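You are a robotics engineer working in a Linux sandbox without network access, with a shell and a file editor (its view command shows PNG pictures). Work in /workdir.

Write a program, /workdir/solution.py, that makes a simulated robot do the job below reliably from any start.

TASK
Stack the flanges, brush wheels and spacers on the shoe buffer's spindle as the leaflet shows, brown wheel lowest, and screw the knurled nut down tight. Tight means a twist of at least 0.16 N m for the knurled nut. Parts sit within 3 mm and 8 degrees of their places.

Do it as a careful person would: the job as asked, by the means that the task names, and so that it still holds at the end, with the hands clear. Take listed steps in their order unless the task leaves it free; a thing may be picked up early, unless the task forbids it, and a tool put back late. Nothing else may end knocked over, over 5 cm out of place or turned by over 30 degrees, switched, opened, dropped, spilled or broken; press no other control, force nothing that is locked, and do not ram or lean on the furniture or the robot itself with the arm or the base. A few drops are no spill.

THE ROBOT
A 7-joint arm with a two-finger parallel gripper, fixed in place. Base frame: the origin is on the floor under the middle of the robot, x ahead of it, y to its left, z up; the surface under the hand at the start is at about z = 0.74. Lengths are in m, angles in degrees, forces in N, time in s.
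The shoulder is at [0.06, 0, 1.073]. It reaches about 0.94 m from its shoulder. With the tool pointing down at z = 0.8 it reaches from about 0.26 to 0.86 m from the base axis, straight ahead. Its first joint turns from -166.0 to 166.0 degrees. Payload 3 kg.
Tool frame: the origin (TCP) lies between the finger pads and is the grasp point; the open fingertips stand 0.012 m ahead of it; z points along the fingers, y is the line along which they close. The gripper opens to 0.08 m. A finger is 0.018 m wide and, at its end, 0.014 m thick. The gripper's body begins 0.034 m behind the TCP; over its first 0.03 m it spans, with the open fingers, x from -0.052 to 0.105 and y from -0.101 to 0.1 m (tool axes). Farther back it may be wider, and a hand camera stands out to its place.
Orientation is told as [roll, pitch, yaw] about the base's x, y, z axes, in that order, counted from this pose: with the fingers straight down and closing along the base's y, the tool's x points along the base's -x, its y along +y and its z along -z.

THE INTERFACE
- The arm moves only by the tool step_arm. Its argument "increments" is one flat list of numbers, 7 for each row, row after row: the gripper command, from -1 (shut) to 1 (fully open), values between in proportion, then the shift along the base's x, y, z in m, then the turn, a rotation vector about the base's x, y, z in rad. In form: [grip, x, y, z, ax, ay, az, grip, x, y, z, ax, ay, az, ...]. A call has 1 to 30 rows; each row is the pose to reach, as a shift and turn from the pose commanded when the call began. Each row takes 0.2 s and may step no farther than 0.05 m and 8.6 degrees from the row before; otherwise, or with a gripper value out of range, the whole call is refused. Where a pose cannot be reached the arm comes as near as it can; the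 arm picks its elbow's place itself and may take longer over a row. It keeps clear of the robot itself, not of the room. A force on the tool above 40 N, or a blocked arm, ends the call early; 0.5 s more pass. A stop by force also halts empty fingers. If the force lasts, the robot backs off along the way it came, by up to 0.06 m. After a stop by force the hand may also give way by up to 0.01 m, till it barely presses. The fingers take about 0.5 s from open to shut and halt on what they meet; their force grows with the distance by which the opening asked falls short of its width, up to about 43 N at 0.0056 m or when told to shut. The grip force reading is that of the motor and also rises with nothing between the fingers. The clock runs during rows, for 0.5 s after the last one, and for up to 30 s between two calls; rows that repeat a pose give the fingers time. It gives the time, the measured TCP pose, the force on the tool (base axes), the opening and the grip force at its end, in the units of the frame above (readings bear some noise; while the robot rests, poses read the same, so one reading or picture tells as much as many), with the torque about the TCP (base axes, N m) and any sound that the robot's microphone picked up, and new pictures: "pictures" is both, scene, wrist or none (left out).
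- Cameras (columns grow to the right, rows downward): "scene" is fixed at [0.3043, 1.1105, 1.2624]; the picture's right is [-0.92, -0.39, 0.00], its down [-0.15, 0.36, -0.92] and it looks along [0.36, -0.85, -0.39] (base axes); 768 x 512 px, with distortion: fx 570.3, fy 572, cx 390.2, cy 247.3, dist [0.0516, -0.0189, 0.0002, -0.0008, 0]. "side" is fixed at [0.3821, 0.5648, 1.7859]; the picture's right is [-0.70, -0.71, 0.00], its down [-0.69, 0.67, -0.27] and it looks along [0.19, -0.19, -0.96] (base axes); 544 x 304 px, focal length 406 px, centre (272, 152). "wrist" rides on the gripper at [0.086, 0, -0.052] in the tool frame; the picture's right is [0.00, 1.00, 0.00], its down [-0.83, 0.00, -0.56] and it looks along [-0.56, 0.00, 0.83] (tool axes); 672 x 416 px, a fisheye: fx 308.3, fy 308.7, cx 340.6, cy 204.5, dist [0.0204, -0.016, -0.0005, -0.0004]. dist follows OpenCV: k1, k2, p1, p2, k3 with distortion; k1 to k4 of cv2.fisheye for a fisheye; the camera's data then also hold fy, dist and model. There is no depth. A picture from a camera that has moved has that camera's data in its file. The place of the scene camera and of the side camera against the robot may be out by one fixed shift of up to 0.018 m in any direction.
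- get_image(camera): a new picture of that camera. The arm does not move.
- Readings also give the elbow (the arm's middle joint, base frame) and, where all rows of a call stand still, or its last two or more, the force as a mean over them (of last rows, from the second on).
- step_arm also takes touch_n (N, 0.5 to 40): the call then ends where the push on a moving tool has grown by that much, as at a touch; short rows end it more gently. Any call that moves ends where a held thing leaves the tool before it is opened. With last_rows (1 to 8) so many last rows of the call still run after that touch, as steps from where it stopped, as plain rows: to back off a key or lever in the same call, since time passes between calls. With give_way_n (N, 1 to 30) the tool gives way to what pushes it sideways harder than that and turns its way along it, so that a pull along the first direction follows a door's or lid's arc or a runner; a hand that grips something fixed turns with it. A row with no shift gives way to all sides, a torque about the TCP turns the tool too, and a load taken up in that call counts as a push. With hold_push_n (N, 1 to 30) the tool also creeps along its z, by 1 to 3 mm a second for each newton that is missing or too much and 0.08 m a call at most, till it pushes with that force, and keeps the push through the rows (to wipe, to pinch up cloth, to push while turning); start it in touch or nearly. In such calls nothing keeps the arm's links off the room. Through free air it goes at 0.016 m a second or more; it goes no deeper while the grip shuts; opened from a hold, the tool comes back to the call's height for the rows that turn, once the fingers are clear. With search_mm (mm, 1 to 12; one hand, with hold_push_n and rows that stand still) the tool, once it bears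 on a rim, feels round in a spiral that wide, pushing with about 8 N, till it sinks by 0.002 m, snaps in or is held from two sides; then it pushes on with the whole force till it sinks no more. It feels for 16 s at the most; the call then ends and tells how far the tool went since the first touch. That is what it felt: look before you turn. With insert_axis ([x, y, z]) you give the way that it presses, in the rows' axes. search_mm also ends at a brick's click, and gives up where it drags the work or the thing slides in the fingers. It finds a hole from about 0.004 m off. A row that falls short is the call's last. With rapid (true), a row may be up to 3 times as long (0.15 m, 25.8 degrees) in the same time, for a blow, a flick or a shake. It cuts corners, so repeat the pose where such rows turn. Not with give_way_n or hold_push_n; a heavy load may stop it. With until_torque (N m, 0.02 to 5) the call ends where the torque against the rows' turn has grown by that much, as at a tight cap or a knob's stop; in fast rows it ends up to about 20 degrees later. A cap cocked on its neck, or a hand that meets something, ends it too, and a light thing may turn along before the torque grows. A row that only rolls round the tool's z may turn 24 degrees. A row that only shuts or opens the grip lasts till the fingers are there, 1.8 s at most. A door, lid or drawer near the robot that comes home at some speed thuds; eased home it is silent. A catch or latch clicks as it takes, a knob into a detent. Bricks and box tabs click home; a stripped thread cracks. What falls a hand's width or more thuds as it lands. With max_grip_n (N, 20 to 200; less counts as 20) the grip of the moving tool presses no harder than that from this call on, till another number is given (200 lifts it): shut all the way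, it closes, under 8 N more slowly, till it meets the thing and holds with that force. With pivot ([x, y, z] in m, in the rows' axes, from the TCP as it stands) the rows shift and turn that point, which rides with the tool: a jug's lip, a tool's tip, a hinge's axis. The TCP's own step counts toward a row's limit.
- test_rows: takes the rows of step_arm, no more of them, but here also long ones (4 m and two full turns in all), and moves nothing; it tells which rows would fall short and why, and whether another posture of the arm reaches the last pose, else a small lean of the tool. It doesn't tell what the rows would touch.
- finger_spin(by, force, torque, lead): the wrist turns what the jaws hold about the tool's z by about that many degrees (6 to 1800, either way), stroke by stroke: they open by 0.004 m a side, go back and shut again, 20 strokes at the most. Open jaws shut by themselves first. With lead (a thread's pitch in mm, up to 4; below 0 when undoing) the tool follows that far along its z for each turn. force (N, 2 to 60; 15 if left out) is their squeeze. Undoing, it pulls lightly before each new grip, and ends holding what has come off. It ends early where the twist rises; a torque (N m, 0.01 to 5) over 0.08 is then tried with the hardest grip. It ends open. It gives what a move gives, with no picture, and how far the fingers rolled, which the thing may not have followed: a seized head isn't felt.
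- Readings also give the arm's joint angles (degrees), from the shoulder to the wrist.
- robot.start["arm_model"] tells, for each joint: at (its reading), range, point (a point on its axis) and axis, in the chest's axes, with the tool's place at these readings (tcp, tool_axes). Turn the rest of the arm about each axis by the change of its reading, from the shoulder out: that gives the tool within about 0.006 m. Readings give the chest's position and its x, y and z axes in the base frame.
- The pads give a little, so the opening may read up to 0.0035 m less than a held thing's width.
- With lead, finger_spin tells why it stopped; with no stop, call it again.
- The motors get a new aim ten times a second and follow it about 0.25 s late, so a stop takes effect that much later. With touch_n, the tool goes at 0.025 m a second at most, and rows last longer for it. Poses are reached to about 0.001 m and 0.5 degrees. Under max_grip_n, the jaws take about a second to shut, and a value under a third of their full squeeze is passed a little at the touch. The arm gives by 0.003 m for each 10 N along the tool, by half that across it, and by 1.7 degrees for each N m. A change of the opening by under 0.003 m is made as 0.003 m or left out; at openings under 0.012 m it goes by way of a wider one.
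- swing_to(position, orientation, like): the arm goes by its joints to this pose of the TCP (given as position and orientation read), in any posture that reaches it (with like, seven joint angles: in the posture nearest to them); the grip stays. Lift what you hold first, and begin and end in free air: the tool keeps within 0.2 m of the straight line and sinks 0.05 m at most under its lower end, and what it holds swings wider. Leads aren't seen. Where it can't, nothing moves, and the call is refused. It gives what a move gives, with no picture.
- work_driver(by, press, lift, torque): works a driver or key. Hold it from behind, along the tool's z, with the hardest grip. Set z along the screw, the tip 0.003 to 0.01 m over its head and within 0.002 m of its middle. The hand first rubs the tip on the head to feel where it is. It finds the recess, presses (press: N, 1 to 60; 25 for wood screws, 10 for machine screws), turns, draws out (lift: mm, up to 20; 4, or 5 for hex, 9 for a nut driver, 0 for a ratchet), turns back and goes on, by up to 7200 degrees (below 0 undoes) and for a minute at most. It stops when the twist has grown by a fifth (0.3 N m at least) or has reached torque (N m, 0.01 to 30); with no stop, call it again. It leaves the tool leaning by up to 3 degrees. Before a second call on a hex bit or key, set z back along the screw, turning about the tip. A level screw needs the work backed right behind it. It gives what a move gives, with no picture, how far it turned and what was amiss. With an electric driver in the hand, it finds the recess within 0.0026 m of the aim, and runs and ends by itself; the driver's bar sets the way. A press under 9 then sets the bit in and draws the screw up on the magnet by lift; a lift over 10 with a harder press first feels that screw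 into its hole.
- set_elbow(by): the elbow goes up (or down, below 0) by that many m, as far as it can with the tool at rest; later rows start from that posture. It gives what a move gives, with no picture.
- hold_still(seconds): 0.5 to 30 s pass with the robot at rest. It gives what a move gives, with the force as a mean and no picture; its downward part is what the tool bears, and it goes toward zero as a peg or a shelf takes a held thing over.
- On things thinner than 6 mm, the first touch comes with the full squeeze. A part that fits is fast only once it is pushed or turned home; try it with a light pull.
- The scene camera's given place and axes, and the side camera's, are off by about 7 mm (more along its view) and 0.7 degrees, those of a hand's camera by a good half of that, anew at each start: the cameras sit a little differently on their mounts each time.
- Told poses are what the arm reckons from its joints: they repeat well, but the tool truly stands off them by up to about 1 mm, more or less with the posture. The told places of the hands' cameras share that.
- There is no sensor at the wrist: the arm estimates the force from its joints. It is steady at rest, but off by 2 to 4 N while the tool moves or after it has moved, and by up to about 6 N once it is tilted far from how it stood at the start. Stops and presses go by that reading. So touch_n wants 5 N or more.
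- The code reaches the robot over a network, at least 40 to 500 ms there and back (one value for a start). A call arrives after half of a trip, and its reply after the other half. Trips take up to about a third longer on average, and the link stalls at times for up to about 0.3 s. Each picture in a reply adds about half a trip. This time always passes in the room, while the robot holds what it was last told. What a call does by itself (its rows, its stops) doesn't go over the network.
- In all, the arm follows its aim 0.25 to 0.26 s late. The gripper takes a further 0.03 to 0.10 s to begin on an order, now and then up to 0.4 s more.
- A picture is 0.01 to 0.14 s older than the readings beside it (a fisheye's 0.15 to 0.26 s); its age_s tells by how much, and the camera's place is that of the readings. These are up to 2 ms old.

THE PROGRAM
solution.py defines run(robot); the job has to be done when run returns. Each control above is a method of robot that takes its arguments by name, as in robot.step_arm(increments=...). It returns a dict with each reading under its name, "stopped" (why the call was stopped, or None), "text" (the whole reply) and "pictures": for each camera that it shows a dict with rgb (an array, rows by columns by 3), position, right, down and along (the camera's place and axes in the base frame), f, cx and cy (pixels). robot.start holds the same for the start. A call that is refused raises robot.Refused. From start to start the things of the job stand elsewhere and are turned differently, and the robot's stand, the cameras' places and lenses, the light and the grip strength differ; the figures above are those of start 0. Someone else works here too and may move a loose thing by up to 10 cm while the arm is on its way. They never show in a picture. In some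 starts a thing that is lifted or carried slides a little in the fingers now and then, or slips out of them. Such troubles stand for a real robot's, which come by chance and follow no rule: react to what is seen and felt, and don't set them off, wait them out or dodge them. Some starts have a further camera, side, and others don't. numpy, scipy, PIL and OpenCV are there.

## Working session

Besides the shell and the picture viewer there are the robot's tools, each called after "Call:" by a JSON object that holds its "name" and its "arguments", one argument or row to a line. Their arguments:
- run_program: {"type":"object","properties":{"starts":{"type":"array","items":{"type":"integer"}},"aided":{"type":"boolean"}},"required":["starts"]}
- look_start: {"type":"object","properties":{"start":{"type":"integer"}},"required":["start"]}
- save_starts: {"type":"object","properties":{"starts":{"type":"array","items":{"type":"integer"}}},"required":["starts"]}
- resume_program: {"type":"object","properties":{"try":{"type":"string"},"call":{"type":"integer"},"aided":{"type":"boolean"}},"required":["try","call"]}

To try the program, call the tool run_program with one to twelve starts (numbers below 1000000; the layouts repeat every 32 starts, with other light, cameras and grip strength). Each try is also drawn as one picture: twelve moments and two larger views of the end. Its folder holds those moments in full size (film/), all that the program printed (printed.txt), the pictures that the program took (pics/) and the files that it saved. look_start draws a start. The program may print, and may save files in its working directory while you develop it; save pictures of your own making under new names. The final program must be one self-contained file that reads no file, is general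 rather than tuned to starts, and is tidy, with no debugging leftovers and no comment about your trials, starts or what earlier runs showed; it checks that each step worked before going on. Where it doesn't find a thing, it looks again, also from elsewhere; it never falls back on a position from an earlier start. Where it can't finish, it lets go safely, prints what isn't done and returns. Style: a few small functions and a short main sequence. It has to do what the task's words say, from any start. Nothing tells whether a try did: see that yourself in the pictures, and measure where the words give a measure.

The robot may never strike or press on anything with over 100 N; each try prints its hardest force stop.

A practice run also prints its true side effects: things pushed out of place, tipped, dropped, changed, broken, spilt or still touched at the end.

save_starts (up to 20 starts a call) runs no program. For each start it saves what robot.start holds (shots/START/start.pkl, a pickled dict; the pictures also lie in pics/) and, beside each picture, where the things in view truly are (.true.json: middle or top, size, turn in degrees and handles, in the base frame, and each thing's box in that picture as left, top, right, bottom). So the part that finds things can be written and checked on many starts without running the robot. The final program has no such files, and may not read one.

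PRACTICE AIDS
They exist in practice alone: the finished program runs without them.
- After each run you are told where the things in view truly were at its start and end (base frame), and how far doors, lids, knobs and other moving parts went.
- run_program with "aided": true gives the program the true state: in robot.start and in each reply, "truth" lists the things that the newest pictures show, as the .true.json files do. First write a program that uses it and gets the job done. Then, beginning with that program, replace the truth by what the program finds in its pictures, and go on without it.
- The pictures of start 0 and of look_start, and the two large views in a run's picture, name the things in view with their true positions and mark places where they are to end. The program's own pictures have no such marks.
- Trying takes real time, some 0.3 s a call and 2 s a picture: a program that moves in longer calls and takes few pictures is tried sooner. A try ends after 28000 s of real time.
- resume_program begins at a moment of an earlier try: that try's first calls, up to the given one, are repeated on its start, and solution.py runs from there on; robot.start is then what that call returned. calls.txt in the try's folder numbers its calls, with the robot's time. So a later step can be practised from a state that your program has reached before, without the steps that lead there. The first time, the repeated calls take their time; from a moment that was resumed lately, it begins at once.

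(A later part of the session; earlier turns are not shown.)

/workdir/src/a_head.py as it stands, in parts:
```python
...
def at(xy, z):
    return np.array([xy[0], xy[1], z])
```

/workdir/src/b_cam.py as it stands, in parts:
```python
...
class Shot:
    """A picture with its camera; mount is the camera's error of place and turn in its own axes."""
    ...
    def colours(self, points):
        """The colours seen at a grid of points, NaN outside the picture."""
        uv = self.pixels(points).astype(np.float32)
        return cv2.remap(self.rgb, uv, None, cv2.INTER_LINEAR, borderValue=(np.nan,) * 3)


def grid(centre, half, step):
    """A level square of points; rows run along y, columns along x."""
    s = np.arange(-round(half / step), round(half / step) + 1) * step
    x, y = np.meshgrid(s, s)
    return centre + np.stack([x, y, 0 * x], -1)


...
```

```bash
cd /workdir && ls && ls runs && cat src/a_head.py && cat src/b_cam.py
```

```text
dev
pics
runs
shots
solution.py
src
start0
002_start1
004_start0
005_start0
006_start0
006_start1
006_start10
006_start11
006_start2
006_start3
006_start4
006_start5
006_start6
006_start7
006_start8
006_start9
"""Stack the shoe buffer's spindle as the leaflet shows and tighten the knurled nut."""
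from collections import namedtuple

import cv2
import numpy as np
from scipy.optimize import least_squares
from scipy.spatial.transform import Rotation

Kind = namedtuple("Kind", "name radius height bore grip")  # grip: TCP height over the part's foot
FLANGE = Kind("brass flange", 0.021, 0.008, 0.0083, 0.0138)
SPACER = Kind("spacer", 0.0135, 0.010, 0.0083, 0.0142)
BROWN = Kind("brown brush wheel", 0.027, 0.036, 0.0075, 0.031)
BLACK = Kind("black brush wheel", 0.027, 0.036, 0.0075, 0.031)
CREAM = Kind("cream wool wheel", 0.027, 0.036, 0.0075, 0.031)
NUT = Kind("knurled nut", 0.0175, 0.019, 0.0035, 0.019)
WHEELS = (BROWN, BLACK, CREAM)
STACK = (FLANGE, BROWN, SPACER, BLACK, SPACER, CREAM, FLANGE)

TABLE = 0.74                      # nominal; the spindle's tip is touched for the true height
PLATE, PLATE_TOP = (0.080, 0.100), 0.006
SCREWS = np.array([[i * 0.031, j * 0.041] for i in (-1, 1) for j in (-1, 1)])
COLLAR, HEX_TOP, TIP = 0.026, 0.162, 0.186   # heights on the spindle, over the table
FINGERTIP, PALM = 0.012, 0.034    # ahead of and behind the TCP
TRAVEL = 0.245                    # TCP height at which a held part clears the spindle
UP = np.array([0.0, 0.0, 1.0])
TOOL_DOWN = np.diag([-1.0, 1.0, -1.0])


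class Trouble(Exception):
    """A step that did not work and cannot be repeated."""


# ---------------------------------------------------------------- geometry

def unit(v):
    return v / np.linalg.norm(v, axis=-1, keepdims=True)


def wrap(angle, period=360.0):
    return (angle + period / 2) % period - period / 2


def about_z(degrees):
    return Rotation.from_euler("z", degrees, degrees=True).as_matrix()


def tool_axes(yaw, tilt=0.0):
    """Fingers down and closing level; a positive tilt points them away from the camera."""
    return Rotation.from_euler("yz", [-tilt, yaw], degrees=True).as_matrix() @ TOOL_DOWN


def read_pose(reply):
    turn = Rotation.from_euler("xyz", reply["orientation"], degrees=True).as_matrix()
    return np.array(reply["position"], float), turn @ TOOL_DOWN


def at(xy, z):
    return np.array([xy[0], xy[1], z])


# ---------------------------------------------------------------- pictures

class Shot:
    """A picture with its camera; mount is the camera's error of place and turn in its own axes."""

    def __init__(self, picture, mount=np.zeros(6)):
        self.picture = picture
        self.rgb = np.asarray(picture["rgb"], np.float32)
        axes = np.array([picture[k] for k in ("right", "down", "along")], float).T
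        self.place = np.array(picture["position"], float) + axes @ mount[:3]
        self.axes = axes @ Rotation.from_rotvec(mount[3:]).as_matrix()

    def pixels(self, points):
        c = self.picture
        k = list(c.get("dist", [])) + [0.0] * 5
        x, y, z = np.moveaxis((points - self.place) @ self.axes, -1, 0)
        r = np.hypot(x, y) + 1e-12
        angle = np.arctan2(r, z)
        if c.get("model") == "fisheye":
            t = angle ** 2
            bent = angle * (1 + t * (k[0] + t * (k[1] + t * (k[2] + t * k[3]))))
        else:
            t = np.tan(np.minimum(angle, 1.0)) ** 2
            bent = np.sqrt(t) * (1 + t * (k[0] + t * (k[1] + t * k[4])))
        bent = np.where(angle < 1.05, bent, 9.0)
        return np.stack([c["cx"] + c["f"] * bent * x / r, c["cy"] + c.get("fy", c["f"]) * bent * y / r], -1)

    def colours(self, points):
        """The colours seen at a grid of points, NaN outside the picture."""
        uv = self.pixels(points).astype(np.float32)
        return cv2.remap(self.rgb, uv, None, cv2.INTER_LINEAR, borderValue=(np.nan,) * 3)


def grid(centre, half, step):
    """A level square of points; rows run along y, columns along x."""
    s = np.arange(-round(half / step), round(half / step) + 1) * step
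    x, y = np.meshgrid(s, s)
    return centre + np.stack([x, y, 0 * x], -1)


def tones(rgb):
    """Log brightness, red over green, green over blue."""
    r, g, b = np.moveaxis(np.log(rgb + 8.0), -1, 0)
    return np.stack([(r + 2 * g + b) / 4, r - g, g - b], -1)


def table_tone(shot):
    h, w = shot.rgb.shape[:2]
    t = tones(shot.rgb[h // 8:-h // 8:4, w // 6:-w // 6:4]).reshape(-1, 3)
    grey = np.hypot(t[:, 1], t[:, 2])
    return np.median(t[grey <= np.quantile(grey, 0.6)], 0)


def redness(shot, points):
    t = tones(shot.colours(points)) - table_tone(shot)
    return t[..., 1] - np.maximum(t[..., 2], 0), t


def find_plate(shot):
    """The spindle's red foot plate as (x, y, heading of its short side), or None."""
    step = 0.002
    points = grid(np.array([0.15, 0.0, TABLE + PLATE_TOP]), 0.9, step)
    red, tone = redness(shot, points)
    mask = cv2.morphologyEx((red > 0.3).astype(np.uint8), cv2.MORPH_CLOSE, np.ones((3, 3)))
    found = []
    for outline in cv2.findContours(mask, cv2.RETR_EXTERNAL, cv2.CHAIN_APPROX_SIMPLE)[0]:
        middle, size, angle = cv2.minAreaRect(outline)
        misfit = np.abs(np.sort(size) * step - PLATE).sum()
        if misfit > 0.045 or cv2.contourArea(outline) < 0.5 * size[0] * size[1]:
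            continue
        border = np.zeros_like(mask)
        cv2.polylines(border, [cv2.boxPoints((middle, np.add(size, 12), angle)).astype(np.int32)], True, 1)
        if np.nanmedian(tone[border > 0, 0]) < 0.25:   # the leaflet's drawing of it lies on white
            xy = points[0, 0, :2] + np.array(middle) * step
            found.append((misfit, np.array([*xy, angle + 90.0 * (size[0] > size[1])])))
    return min(found, key=lambda f: f[0])[1] if found else None


def screw_points(plate):
    return np.c_[SCREWS, np.zeros(4)] @ about_z(plate[2]).T + at(plate, TABLE + PLATE_TOP + 0.001)


def find_screws(shot, plate):
    """The pixels of the plate's screw heads that are in clear view, by their number."""
    step, found = 0.00025, {}
    for n, screw in enumerate(screw_points(plate)):
        points = grid(screw, 0.011, step)
        red = np.nan_to_num(redness(shot, points)[0])
        level = np.quantile(red, 0.7)
        count, labels, stats, middles = cv2.connectedComponentsWithStats((red < level / 2).astype(np.uint8))
        for (x, y, w, h, area), middle in zip(stats[1:], middles[1:]):
            inside = min(x, y) > 0 and max(x + w, y + h) < len(red)
            if level > 0.3 and inside and 25e-6 < area * step ** 2 < 100e-6 and 0.7 < w / h < 1.4:
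                found[n] = shot.pixels(points[0, 0] + at(middle * step, 0))
    return found


def calibrate(pictures, plate):
    """The hand camera's mount error and the plate's place that best explain all views of the screws."""
    seen = []
    for picture in pictures:
        shot = Shot(picture)
        here = find_plate(shot)
        if here is not None and np.linalg.norm(here[:2] - plate[:2]) < 0.04:
            here[2] = plate[2] + wrap(here[2] - plate[2], 180)
            screws = find_screws(shot, here)
            if len(screws) >= 2:
                seen.append((dict(picture, rgb=np.zeros((1, 1, 3))), list(screws), list(screws.values())))
    if len(seen) < 5:
        return None

    def misses(v):
        points = screw_points(v[6:])
        off = [(Shot(p, v[:6]).pixels(points[numbers]) - uv).ravel() for p, numbers, uv in seen]
        return np.concatenate(off + [v[:3] / 0.015, v[3:6] / 0.025])

    fit = least_squares(misses, np.r_[np.zeros(6), plate], loss="soft_l1", f_scale=0.4, x_scale="jac")
    print('DBG calib', len(seen), len(fit.fun), np.round(fit.x, 4), 'med', np.median(np.abs(fit.fun)), 'max', np.abs(fit.fun).max())
    return (fit.x[:6], fit.x[6:]) if np.median(np.abs(fit.fun)) < 0.8 else None


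def find_leaflet(shot, plate, away):
    """The middle of the leaflet's lower edge, the heading in which it leans, and half its width."""
    step = 0.004
    points = grid(at(plate, TABLE) + about_z(away)[:, 0] * 0.3, 0.6, step)
    paper = tones(shot.colours(points))[..., 0] - table_tone(shot)[0] > 0.2
    paper = cv2.morphologyEx(paper.astype(np.uint8), cv2.MORPH_OPEN, np.ones((3, 3)))
    paper = cv2.morphologyEx(paper, cv2.MORPH_CLOSE, np.ones((3, 3)))
    count, labels, stats, _ = cv2.connectedComponentsWithStats(paper)
    if count < 2 or stats[1:, 4].max() * step ** 2 < 0.02:
        return None
    sheet = points[labels == 1 + stats[1:, 4].argmax()]
    fronts = []
    for heading in away + np.arange(-40, 41):
        turned = sheet @ about_z(heading)
        fronts.append((heading, turned[turned[:, 0] < turned[:, 0].min() + 0.02]))
    heading, front = max(fronts, key=lambda f: len(f[1]))
    foot = about_z(heading) @ [front[:, 0].min(), (front[:, 1].min() + front[:, 1].max()) / 2, TABLE]
    return foot, heading, max(0.21, 0.42 - np.ptp(front[:, 1]) / 2)
```

```bash
cd /workdir && cat src/d_plan.py && cat src/e_arm.py && cat dev/dbg.py && cat dev/e3.py && ls dev
```

```text
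# ---------------------------------------------------------------- planning

def block(x, y, z, step):
    spans = [np.linspace(a, b, int(np.ceil((b - a) / step)) + 1) for a, b in (x, y, z)]
    return np.stack(np.meshgrid(*spans), -1).reshape(-1, 3)


HAND = np.vstack([block((-0.023, 0.023), (-0.103, 0.103), (-0.145, -PALM), 0.012),
                  block((-0.053, -0.028), (-0.019, 0.019), (-0.083, -0.039), 0.01),
                  block((0.03, 0.072), (-0.008, 0.008), (-0.098, -0.068), 0.01),
                  block((0.072, 0.11), (-0.016, 0.016), (-0.085, -0.044), 0.01)])
FINGER = np.vstack([block((-0.009, 0.009), (0, 0.015), (-0.008, FINGERTIP), 0.006),
                    block((-0.011, 0.011), (0.008, 0.027), (-PALM, -0.014), 0.007)])


class Links:
    """The arm's kinematics, from the model in the start's readings."""

    def __init__(self, start):
        model = start["arm_model"]
        chest, axes = np.array(start["chest position"]), np.array(start["chest axes"])
        self.start, self.limits = np.radians(model["at"]), np.radians(model["range"])
        self.points = chest + np.array(model["point"]) @ axes
        self.axes = unit(np.array(model["axis"]) @ axes)
        self.tool = read_pose(start)

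    def bearing(self, place):
        x, y = place[:2] - self.points[0, :2]
        return np.degrees(np.arctan2(y, x))

    def forward(self, q):
        turn, shift, points, axes = np.eye(3), np.zeros(3), [], []
        for point, axis, angle in zip(self.points, self.axes, q - self.start):
            points.append(turn @ point + shift)
            axes.append(turn @ axis)
            joint = cv2.Rodrigues(axis * angle)[0]
            turn, shift = turn @ joint, turn @ (point - joint @ point) + shift
        return np.array(points), np.array(axes), turn @ self.tool[0] + shift, turn @ self.tool[1]

    def solve(self, place, yaw, tilt, swing=0.0):
        """Joint angles for a tool pose with the third joint at swing, or None if out of easy reach."""
        bearing, goal = self.bearing(place), tool_axes(yaw, tilt)
        q = np.radians([bearing - swing / 2, 40, swing, 100, -swing / 2, 50, bearing - yaw])
        free = [0, 1, 3, 4, 5, 6]
        for _ in range(20):
            points, axes, tcp, turn = self.forward(q)
            miss = np.r_[place - tcp, 0.3 * cv2.Rodrigues(goal @ turn.T)[0].ravel()]
            if np.linalg.norm(miss) < 4e-4:
                inside = np.minimum(q - self.limits[:, 0], self.limits[:, 1] - q).min() > 0.05
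                return q if inside and q[3] > np.radians(36) else None
            jacobian = np.c_[np.cross(axes, tcp - points), 0.3 * axes][free].T
            step = jacobian.T @ np.linalg.solve(jacobian @ jacobian.T + 2e-5 * np.eye(6), miss)
            q[free] += step * min(1.0, 0.5 / np.abs(step).max())
        return None

    def balls(self, q):
        """Middles and radii of balls that enclose the forearm and the wrist."""
        p, a, _, _ = self.forward(q)
        s = np.linspace(0, 1, 8)[:, None]
        chains = [(p[4] - a[4] * (0.22 + 0.16 * s), 0.062),
                  (p[4] + a[5] * (0.085 - 0.04 * s) - a[4] * 0.22 * s, 0.05),
                  (p[4] + a[5] * 0.08 * s, 0.056),
                  (p[4] + (p[6] - a[6] * 0.107 - p[4]) * s, 0.052),
                  (p[6] - a[6] * (0.01 + 0.14 * s), 0.046)]
        return np.vstack([c for c, _ in chains]), np.repeat([r for _, r in chains], len(s))


def post_distance(points, xy, radius, top):
    side = np.linalg.norm(points[:, :2] - xy[:2], axis=1) - radius
    over = points[:, 2] - top
    return np.hypot(np.maximum(side, 0), np.maximum(over, 0)) + np.minimum(np.maximum(side, over), 0)


def leaflet_distance(points, leaflet):
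    """To the wedge under the leaflet, which leans back from its lower edge."""
    foot, heading, half_width = leaflet
    back, side, up = ((points - foot) @ about_z(heading)).T
    return np.max([0.42 * up - 0.91 * back, np.abs(side) - half_width, up - 0.27], axis=0)


def opening_for(kind):
    return min(0.08, 2 * kind.radius + 0.018)


def grasp_place(kind, centre, yaw, tilt):
    """The TCP's place for gripping a part whose foot has its middle at centre."""
    axes = tool_axes(yaw, tilt)
    corner = FINGERTIP * np.cos(np.radians(tilt)) + 0.009 * abs(np.sin(np.radians(tilt)))
    pad = np.array([np.clip(tilt / 5000, -0.004, 0.004), 0, 0.008])
    return at(centre - axes @ pad, centre[2] + kind.grip - FINGERTIP + corner)


def plate_distance(points, plate, top):
    local = (points - at(plate, top)) @ about_z(plate[2])
    out = np.c_[np.abs(local[:, :2]) - np.divide(PLATE, 2), local[:, 2]]
    return np.linalg.norm(np.maximum(out, 0), axis=1) + np.minimum(out.max(axis=1), 0)


def clearance(links, posts, leaflet, table, place, yaw, tilt, opening, swing, plate):
    """The least gap between the robot and the things on the table at a pose; None if out of reach."""
    q = links.solve(place, yaw, tilt, swing)
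    if q is None:
        return None
    axes = tool_axes(yaw, tilt)
    finger = FINGER + [0, opening / 2, 0]
    middles, radii = links.balls(q)
    hand = HAND @ axes.T + place
    points = np.vstack([middles, hand, np.vstack([finger, finger * [1, -1, 1]]) @ axes.T + place])
    gaps = np.min([post_distance(points, *post) for post in posts]+[plate_distance(points,plate,table+0.008)], axis=0)
    if leaflet is not None:
        gaps = np.minimum(gaps, leaflet_distance(points, leaflet))
    gaps[:len(radii)] -= radii
    return min(gaps.min(), hand[:, 2].min() - table)

# ---------------------------------------------------------------- moving

class Arm:
    """Moves to poses given as place, yaw and tilt, counted from the latest reading."""

    def __init__(self, robot):
        self.robot, self.opening, self.yaw = robot, 0.08, 0.0
        self.note(robot.start)

    def note(self, reply):
        self.reply = reply
        self.place, self.axes = read_pose(reply)
        self.yaw += wrap(np.degrees(np.arctan2(-self.axes[0, 1], self.axes[1, 1])) - self.yaw)
        self.tilt = np.degrees(np.arcsin(np.clip(-self.axes[2, 0], -1, 1)))
        self.width = reply["gripper_width"]
        DBG(self)
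        return not reply["stopped"]

    def rows(self, rows, **options):
        grip = self.opening / 0.04 - 1
        return self.note(self.robot.step_arm(increments=[float(v) for r in rows for v in (grip, *r)], **options))

    def go(self, place, yaw, tilt=0.0, stride=0.04, **options):
        """Go straight to a pose; False if the move was stopped or fell short."""
        begin, end = np.r_[self.place, self.yaw, self.tilt], np.r_[place, yaw, tilt]
        way = end - begin
        count = int(max(np.linalg.norm(way[:3]) / stride, np.hypot(*way[3:]) / 7.5)) + 1
        path = np.linspace(begin, end, count + 1)[1:]
        origin, axes = self.place, self.axes
        for first in range(0, count, 22):
            part = path[first:first + 22]
            rows = [np.r_[p[:3] - origin, Rotation.from_matrix(tool_axes(*p[3:]) @ axes.T).as_rotvec()] for p in part]
            if not self.rows(rows + rows[-1:], **options) or np.linalg.norm(self.place - part[-1, :3]) > 0.006:
                return False
            origin, axes = part[-1, :3], tool_axes(*part[-1, 3:])
        return True

    def shift(self, dz, stride=0.02, **options):
        count = min(30, int(abs(dz) / stride) + 1)
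        return self.rows([[0, 0, z, 0, 0, 0] for z in np.linspace(0, dz, count + 1)[1:]], **options)

    def jaws(self, opening, **options):
        self.opening = opening
        self.rows([[0] * 6] * 3, **options)

    def picture(self, camera="wrist"):
        p = self.robot.get_image(camera=camera)["pictures"][camera]
        DBGPIC(self, p)
        return p


import pickle, sys, time
_LOG = dict(pics=[], robot=None)
def DBG(a):
    r = a.reply
    f = sys._getframe(1); names = []
    while f and len(names) < 5:
        if f.f_code.co_name not in ('note', 'rows', '<module>'): names.append(f.f_code.co_name)
        if f.f_code.co_name == 'run': break
        f = f.f_back
    extra = [l for l in r['text'].split('\n') if l.split(':')[0] not in ('clock','position','orientation','ft_force','ft_torque','gripper_width','grasp_force','joint angles','elbow','chest position','chest axes','mean force',"joints allow a turn about the tool's z of")]
    print('  %.0f %s p=%s y=%.1f t=%.1f F=%s Tz=%s w=%.4f g=%.0f q=%s %s' % (r['clock'], '<'.join(names[:3]), r['position'], a.yaw, a.tilt, r['ft_force'], r['ft_torque'][2], a.width, r['grasp_force'], [round(v) for v in r['joint angles']], ' | '.join(extra)[:260]))
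def DBGPIC(a, p):
    f = sys._getframe(2); names = []
    while f and f.f_code.co_name != 'run': names.append(f.f_code.co_name); f = f.f_back
    d = dict(p); d['rgb'] = cv2.imencode('.png', np.ascontiguousarray(p['rgb']))[1].tobytes()
    n = len(_LOG['pics']); _LOG['pics'].append(1)
    pickle.dump(dict(picture=d, reply={k: v for k, v in a.reply.items() if k != 'pictures'}, where=names, tag=_LOG.get('tag'), state=_LOG.get('state')), open('v%03d.pkl' % n, 'wb'))
    print('  PIC', n, names[:3])

def run(robot):
    arm=Arm(robot); links=Links(robot.start)
    plate=find_plate(Shot(robot.start['pictures']['wrist']))
    b=links.bearing(plate); away=b+wrap(plate[2]-b,180)
    base=links.points[0]
    def clamp(p,lo,hi):
        v=p[:2]-base[:2]; r=np.linalg.norm(v); return at(base[:2]+v*np.clip(r,lo,hi)/r,p[2])
    side=np.sign((arm.place-at(plate,0))@about_z(away)[:,1])
    _LOG['tag']='survey'
    for s in (0.2*side,0,-0.2*side):
        arm.go(clamp(at(plate,TABLE+0.33)+about_z(away)@[-0.15,s,0],0.38,0.73),away); arm.picture()
    _LOG['tag']='calib'
    for rel in (-95,-5,85,175):
        arm.go(at(plate,TABLE+0.23),b+rel); arm.picture()
    tr=[t for t in arm.reply['truth'] if t['name']!='leaflet']
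    tr=[t for t in robot.start['truth'] if t['name']!='leaflet']
    def room(t):
        c=np.array(t['centre']); r=np.linalg.norm(c[:2]-base[:2])
        near=min(np.linalg.norm(np.array(u['centre'])[:2]-c[:2]) for u in tr if u is not t)
        back=(c-at(plate,0))@about_z(away)[:,0]
        return min(np.linalg.norm(c[:2]-plate[:2])-0.15,near-0.075,0.76-r,0.06-back)
    t=max(tr,key=room)
    print('free',t['name'],room(t))
    if room(t)>0:
        c=np.array(t['centre']); top=t['foot_top_z'][1]; b=links.bearing(c)
        _LOG['tag']=('near',t)
        arm.go(at(c,TABLE+0.23),b+175)
        for z,rels in ((0.08,(175,85,-5,-95)),(0.02,(-95,-5,85,175))):
            for rel in rels:
                arm.go(at(c,top+z),b+rel); arm.picture()
        arm.go(at(c,TABLE+0.06),b+175)
        if t['size'][2]<0.02:
            arm.go(at(c,TABLE+0.018),b+175); arm.shift(-0.012,0.001,touch_n=5); print('TABLE',arm.place[2]-0.012)
        arm.go(at(c,TABLE+0.23),b+175)
a.png
b.png
ba0.py
base.py
c.png
c1.png
c2.png
crop.py
dbg.py
e1.py
e2.py
e3.py
kin.py
m_scene0.png
m_scene1.png
m_wrist0.png
m_wrist1.png
mont.py
o0.txt
o1.txt
ov.py
pad.png
sp.py
t.png
t1.py
t2.py
tile.py
```

View /workdir/start0/pics/000_scene.png

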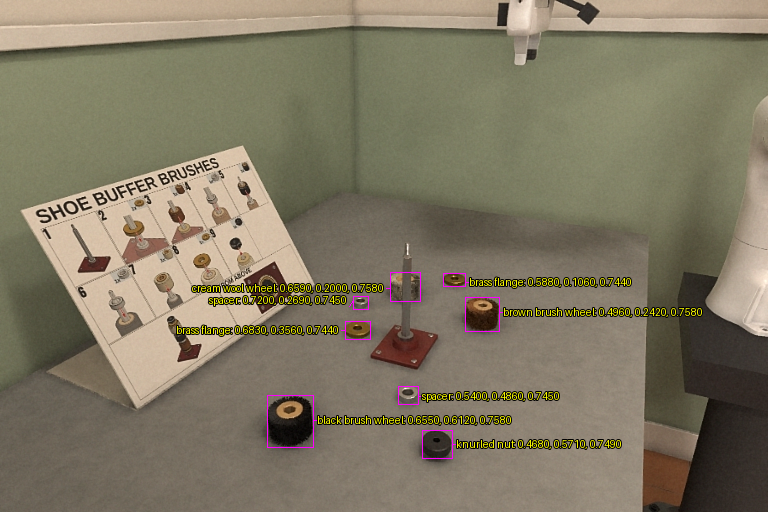

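```bash
cd /workdir && cat dev/tile.py dev/base.py; ls runs/006_start3 runs/006_start3/pics | head -60; grep -h TABLE runs/006_start*/printed.txt; grep -h free runs/006_start*/printed.txt; python3 -c "
import pickle
d=pickle.load(open('runs/006_start3/v007.pkl','rb'))
print({k:v for k,v in d['picture'].items() if k!='rgb'})
print(d['tag']); print(d['reply'])
"
```

```text
import sys,cv2,numpy as np
out=sys.argv[1]; cols=int(sys.argv[2]); k=float(sys.argv[3]); fs=sys.argv[4:]
box=None
if ',' in fs[0]: box=list(map(int,fs[0].split(','))); fs=fs[1:]
ims=[]
for f in fs:
    im=cv2.imread(f)
    if box: im=im[box[1]:box[3],box[0]:box[2]]
    im=cv2.resize(im,None,fx=k,fy=k,interpolation=cv2.INTER_CUBIC if k>1 else cv2.INTER_AREA)
    cv2.putText(im,f.split('/')[-1][:-4],(3,14),0,0.5,(0,255,255),1); ims.append(im)
h=max(i.shape[0] for i in ims); w=max(i.shape[1] for i in ims)
ims=[cv2.copyMakeBorder(i,0,h-i.shape[0],0,w-i.shape[1],0) for i in ims]
while len(ims)%cols: ims.append(ims[0]*0)
cv2.imwrite(out,np.vstack([np.hstack(ims[r:r+cols]) for r in range(0,len(ims),cols)]))
import numpy as np, cv2, json
from scipy.spatial.transform import Rotation as Rot
R0=np.diag([-1.,1.,-1.])
def ori(r): return Rot.from_euler('xyz',r['orientation'],degrees=True).as_matrix()@R0
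def down(yaw,tilt=0.):
    return Rot.from_euler('yz',[-tilt,yaw],degrees=True).as_matrix()@R0
def camR(c): 
    return np.array([c['right'],c['down'],c['along']],float).T
def project(c,P):
    q=(np.asarray(P,float)-np.asarray(c['position']))@camR(c)
    k=c.get('dist',[0]*5); fy=c.get('fy',c['f'])
    if c.get('model')=='fisheye':
        r=np.hypot(q[...,0],q[...,1])+1e-12; t=np.arctan2(r,q[...,2]); t2=t*t
        s=t*(1+t2*(k[0]+t2*(k[1]+t2*(k[2]+t2*k[3]))))/r
        x,y=q[...,0]*s,q[...,1]*s
    else:
        a,b=q[...,0]/q[...,2],q[...,1]/q[...,2]; r2=a*a+b*b
        s=1+r2*(k[0]+r2*(k[1]+r2*k[4]))
        x=a*s+2*k[2]*a*b+k[3]*(r2+2*a*a); y=b*s+k[2]*(r2+2*b*b)+2*k[3]*a*b
    return np.stack([x*c['f']+c['cx'],y*fy+c['cy']],-1)
def ray(c,uv):
    uv=np.asarray(uv,float); k=c.get('dist',[0]*5); fy=c.get('fy',c['f'])
    x,y=(uv[...,0]-c['cx'])/c['f'],(uv[...,1]-c['cy'])/fy
    if c.get('model')=='fisheye':
        r=np.hypot(x,y)+1e-12; t=r.copy()
        for _ in range(8):
            t2=t*t; t=r/(1+t2*(k[0]+t2*(k[1]+t2*(k[2]+t2*k[3]))))
        d=np.stack([x/r*np.sin(t),y/r*np.sin(t),np.cos(t)],-1)
    else:
        a,b=x,y
        for _ in range(8):
            r2=a*a+b*b; s=1+r2*(k[0]+r2*(k[1]+r2*k[4]))
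            a,b=(x-2*k[2]*a*b-k[3]*(r2+2*a*a))/s,(y-k[2]*(r2+2*b*b)-2*k[3]*a*b)/s
        d=np.stack([a,b,np.ones_like(a)],-1); d/=np.linalg.norm(d,axis=-1,keepdims=True)
    return d@camR(c).T
def onz(c,uv,z):
    d=ray(c,uv); p=np.asarray(c['position'])
    return p+d*((z-p[2])/d[...,2])[...,None]
def loadpic(f):
    c=json.load(open(f[:-4]+'.json')); c['rgb']=cv2.imread(f)[:,:,::-1].copy(); return c
class Arm:
    def __init__(s,robot):
        s.robot=robot; s.r=robot.start; s.p=np.array(s.r['position']); s.R=ori(s.r); s.g=1.
    def sync(s):
        s.p=np.array(s.r['position']); s.R=ori(s.r)
    def go(s,p=None,R=None,g=None,step=0.04,rot=7.,hold=0,**kw):
        p=s.p if p is None else np.array(p,float); R=s.R if R is None else R
        if g is not None: s.g=g
        while True:
            d=p-s.p; w=Rot.from_matrix(R@s.R.T).as_rotvec()
            n=max(1,int(np.ceil(max(np.linalg.norm(d)/step,np.degrees(np.linalg.norm(w))/rot)-1e-6)))
            m=min(n,30-hold)
            rows=[[s.g,*(d*i/n),*(w*i/n)] for i in range(1,m+1)]
            k=dict(kw)
            if m==n: rows+=[rows[-1]]*hold
            else: k.pop('pictures',None)
            s.r=s.robot.step_arm(increments=[float(v) for r in rows for v in r],**k)
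            if s.r['stopped']:
                s.sync(); return s.r
            s.p=s.p+d*m/n; s.R=Rot.from_rotvec(w*m/n).as_matrix()@s.R
            if m==n: return s.r
    def show(s,tag=''):
        r=s.r; print(tag,'t=%.1f'%r['clock'],'cmd',np.round(s.p,4),'pos',r['position'],r['orientation'],'F',r['ft_force'],'T',r['ft_torque'],'w',r['gripper_width'],r['grasp_force'],'|',r['stopped'])
runs/006_start3:
calls.txt
film
film.png
pics
printed.txt
solution.py
v000.pkl
v001.pkl
v002.pkl
v003.pkl
v004.pkl
v005.pkl
v006.pkl
v007.pkl
v008.pkl
v009.pkl
v010.pkl
v011.pkl
v012.pkl
v013.pkl
v014.pkl

runs/006_start3/pics:
000_scene.json
000_scene.png
000_side.json
000_side.png
000_wrist.json
000_wrist.png
002_wrist.json
002_wrist.png
005_wrist.json
005_wrist.png
007_wrist.json
007_wrist.png
010_wrist.json
010_wrist.png
012_wrist.json
012_wrist.png
015_wrist.json
015_wrist.png
017_wrist.json
017_wrist.png
021_wrist.json
021_wrist.png
024_wrist.json
024_wrist.png
026_wrist.json
026_wrist.png
029_wrist.json
029_wrist.png
031_wrist.json
031_wrist.png
034_wrist.json
034_wrist.png
036_wrist.json
036_wrist.png
039_wrist.json
039_wrist.png
TABLE 0.7404999999999999
TABLE 0.7407
TABLE 0.7403
TABLE 0.741
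TABLE 0.7404
TABLE 0.7402
TABLE 0.7404
free brass flange 0.04280067911519021
free brass flange 0.05151471862576146
free black brush wheel 0.06421951358361358
free black brush wheel 0.046697649223318205
free black brush wheel 0.0617515996250136
free cream wool wheel 0.1358672568228647
free brass flange 0.07177466041006578
free brown brush wheel 0.02395409129691667
free spacer 0.06208391590555036
free spacer 0.02249358953285091
free brass flange 0.055831953283592015
free spacer 0.04859128883211361
{'position': array([0.4663, 0.15  , 0.9091]), 'right': array([ 0.2827, -0.9592,  0.0026]), 'down': array([-0.7934, -0.2323,  0.5626]), 'along': array([-0.539 , -0.1611, -0.8267]), 'f': 308.3, 'cx': 340.6, 'cy': 204.5, 'fy': 308.7, 'dist': array([ 0.0204, -0.016 , -0.0005, -0.0004]), 'model': 'fisheye', 'age_s': 0.191}
('near', {'name': 'cream wool wheel', 'centre': [0.383, 0.127, 0.758], 'size': [0.056, 0.057, 0.036], 'yaw': -2.0, 'tilt': 0, 'foot_top_z': [0.74, 0.776]})
{'stopped': None, 'text': "clock: 29.6\nposition: [0.3836, 0.1261, 0.8565]\norientation: [0.2, 0.1, -163.5]\nft_force: [0.1, -0.1, 0.9]\nft_torque: [0.12, -0.1, 0.17]\ngripper_width: 0.0801\ngrasp_force: 0.0\njoint angles: [-6.2, -6.6, 30.1, 165.7, 9.0, 20.2, -181.3]\nelbow: [0.0991, 0.037, 1.3952]\njoints allow a turn about the tool's z of: [340.0, -30.0]\nchest position: [-0.0002, 0.0001, 1.0731]\nchest axes: [[1.0, 0.0, 0.0001], [0.0, 1.0, 0.0], [-0.0001, 0.0, 1.0]]", 'clock': 29.6, 'position': [0.3836, 0.1261, 0.8565], 'orientation': [0.2, 0.1, -163.5], 'ft_force': [0.1, -0.1, 0.9], 'ft_torque': [0.12, -0.1, 0.17], 'gripper_width': 0.0801, 'grasp_force': 0.0, 'joint angles': [-6.2, -6.6, 30.1, 165.7, 9.0, 20.2, -181.3], 'elbow': [0.0991, 0.037, 1.3952], "joints allow a turn about the tool's z of": [340.0, -30.0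], 'chest position': [-0.0002, 0.0001, 1.0731], 'chest axes': [[1.0, 0.0, 0.0001], [0.0, 1.0, 0.0], [-0.0001, 0.0, 1.0]], 'truth': [{'name': 'brass flange', 'centre': [0.661, 0.253, 0.744], 'size': [0.042, 0.042, 0.008], 'yaw': -60.0, 'tilt': 0, 'foot_top_z': [0.74, 0.748]}, {'name': 'brown brush wheel', 'centre': [0.567, 0.23, 0.758], 'size': [0.056, 0.057, 0.036], 'yaw': -36.0, 'tilt': 0, 'foot_top_z': [0.74, 0.776]}, {'name': 'spacer', 'centre': [0.749, 0.086, 0.745], 'size': [0.027, 0.027, 0.01], 'yaw': -2.0, 'tilt': 0, 'foot_top_z': [0.74, 0.75]}, {'name': 'black brush wheel', 'centre': [0.419, 0.363, 0.758], 'size': [0.056, 0.057, 0.036], 'yaw': -28.0, 'tilt': 0, 'foot_top_z': [0.74, 0.776]}, {'name': 'spacer', 'centre': [0.54, 0.585, 0.745], 'size': [0.027, 0.027, 0.01], 'yaw': 68.0, 'tilt': 0, 'foot_top_z': [0.74, 0.75]}, {'name': 'cream wool wheel', 'centre': [0.383, 0.127, 0.758], 'size': [0.056, 0.057, 0.036], 'yaw': -2.0, 'tilt': 0, 'foot_top_z': [0.74, 0.776]}, {'name': 'brass flange', 'centre': [0.75, 0.208, 0.744], 'size': [0.042, 0.042, 0.008], 'yaw': 50.0, 'tilt': 0, 'foot_top_z': [0.74, 0.748]}, {'name': 'knurled nut', 'centre': [0.692, 0.322, 0.749], 'size': [0.035, 0.035, 0.019], 'yaw': 109.0, 'tilt': 0, 'foot_top_z': [0.74, 0.759]}]}
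```

```bash
cd /workdir && python3 dev/tile.py dev/a.png 3 0.8 runs/006_start3/pics/0{02,05,07,10,12,15,17,21,24,31,34,36}_wrist.png
```

```text
(no output)
```

View /workdir/dev/a.png

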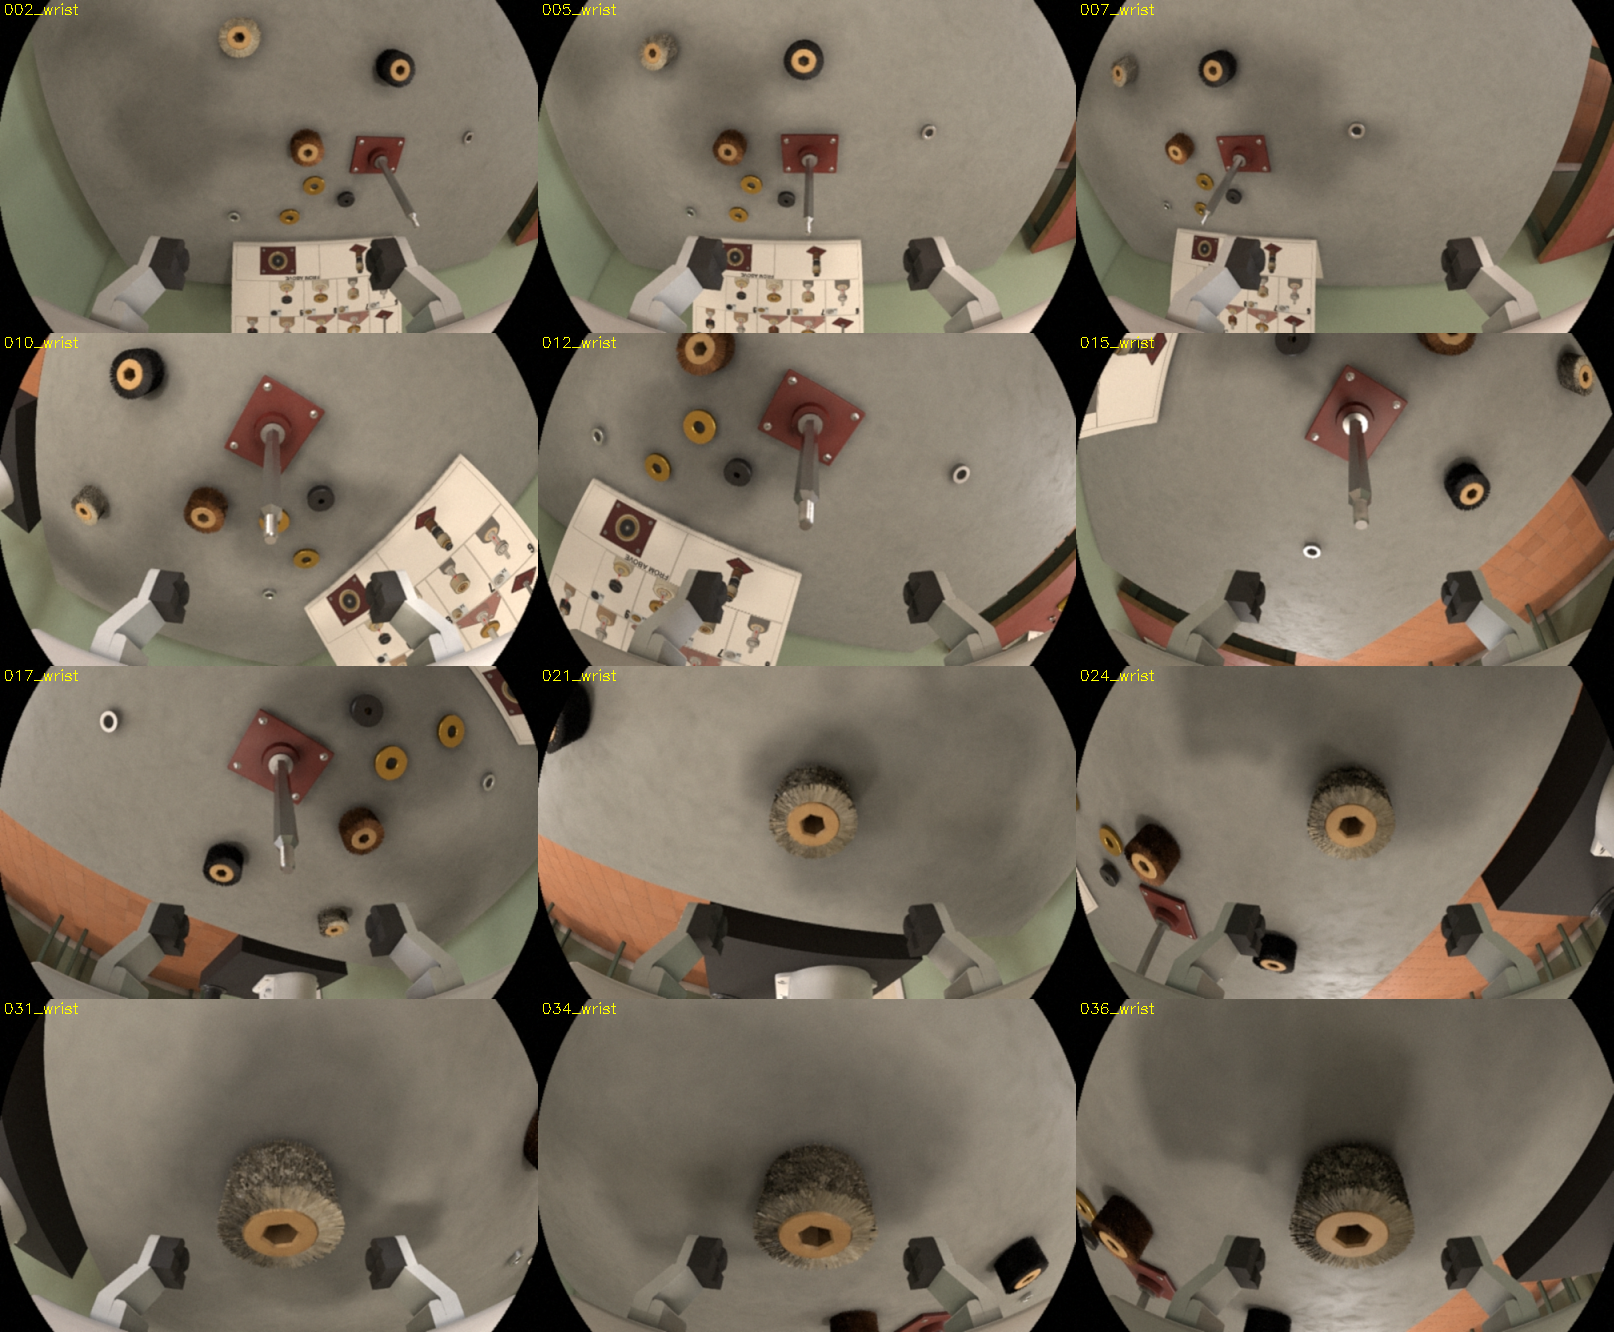

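```bash
cd /workdir && cat > dev/lib.py <<'EOF'
import pickle, glob, sys, os, json
os.environ['OMP_NUM_THREADS']='1'
import numpy as np, cv2
def loadv(f):
    d=pickle.load(open(f,'rb')); p=d['picture']
    p['rgb']=cv2.imdecode(np.frombuffer(p['rgb'],np.uint8),cv2.IMREAD_UNCHANGED); return d
def loadrun(r): return [loadv(f) for f in sorted(glob.glob(r+'/v*.pkl'))]
def src(*names):
    return '\n'.join(open('/workdir/src/'+n).read() for n in names)
def sheet(ims,cols,out,labels=None):
    ims=[np.ascontiguousarray(np.nan_to_num(i).clip(0,255).astype(np.uint8)) for i in ims]
    ims=[cv2.cvtColor(i,cv2.COLOR_GRAY2RGB) if i.ndim==2 else i for i in ims]
    h=max(i.shape[0] for i in ims); w=max(i.shape[1] for i in ims)
    ims=[cv2.copyMakeBorder(i,0,h-i.shape[0]+2,0,w-i.shape[1]+2,0) for i in ims]
    if labels:
        for i,l in zip(ims,labels): cv2.putText(i,str(l),(3,12),0,0.4,(255,255,0),1)
    while len(ims)%cols: ims.append(ims[0]*0)
    cv2.imwrite(out,np.vstack([np.hstack(ims[r:r+cols]) for r in range(0,len(ims),cols)])[:,:,::-1])
EOF
cat > dev/t3.py <<'EOF'
from lib import *
exec(src('a_head.py','b_cam.py'))
ims=[];L=[]
for s in range(12):
    V=loadrun(f'/workdir/runs/006_start{s}')
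    for i in (7,9,11,13):
        t=V[i]['tag'][1]
        ims.append(Shot(V[i]['picture']).colours(grid(at(t['centre'],t['foot_top_z'][1]),0.032,0.00033))[::-1]); L.append(f"{s} {i} {t['yaw']}")
sheet(ims,8,'/workdir/dev/a.png',L)
EOF
cd dev && python3 t3.py
```

```text
(no output)
```

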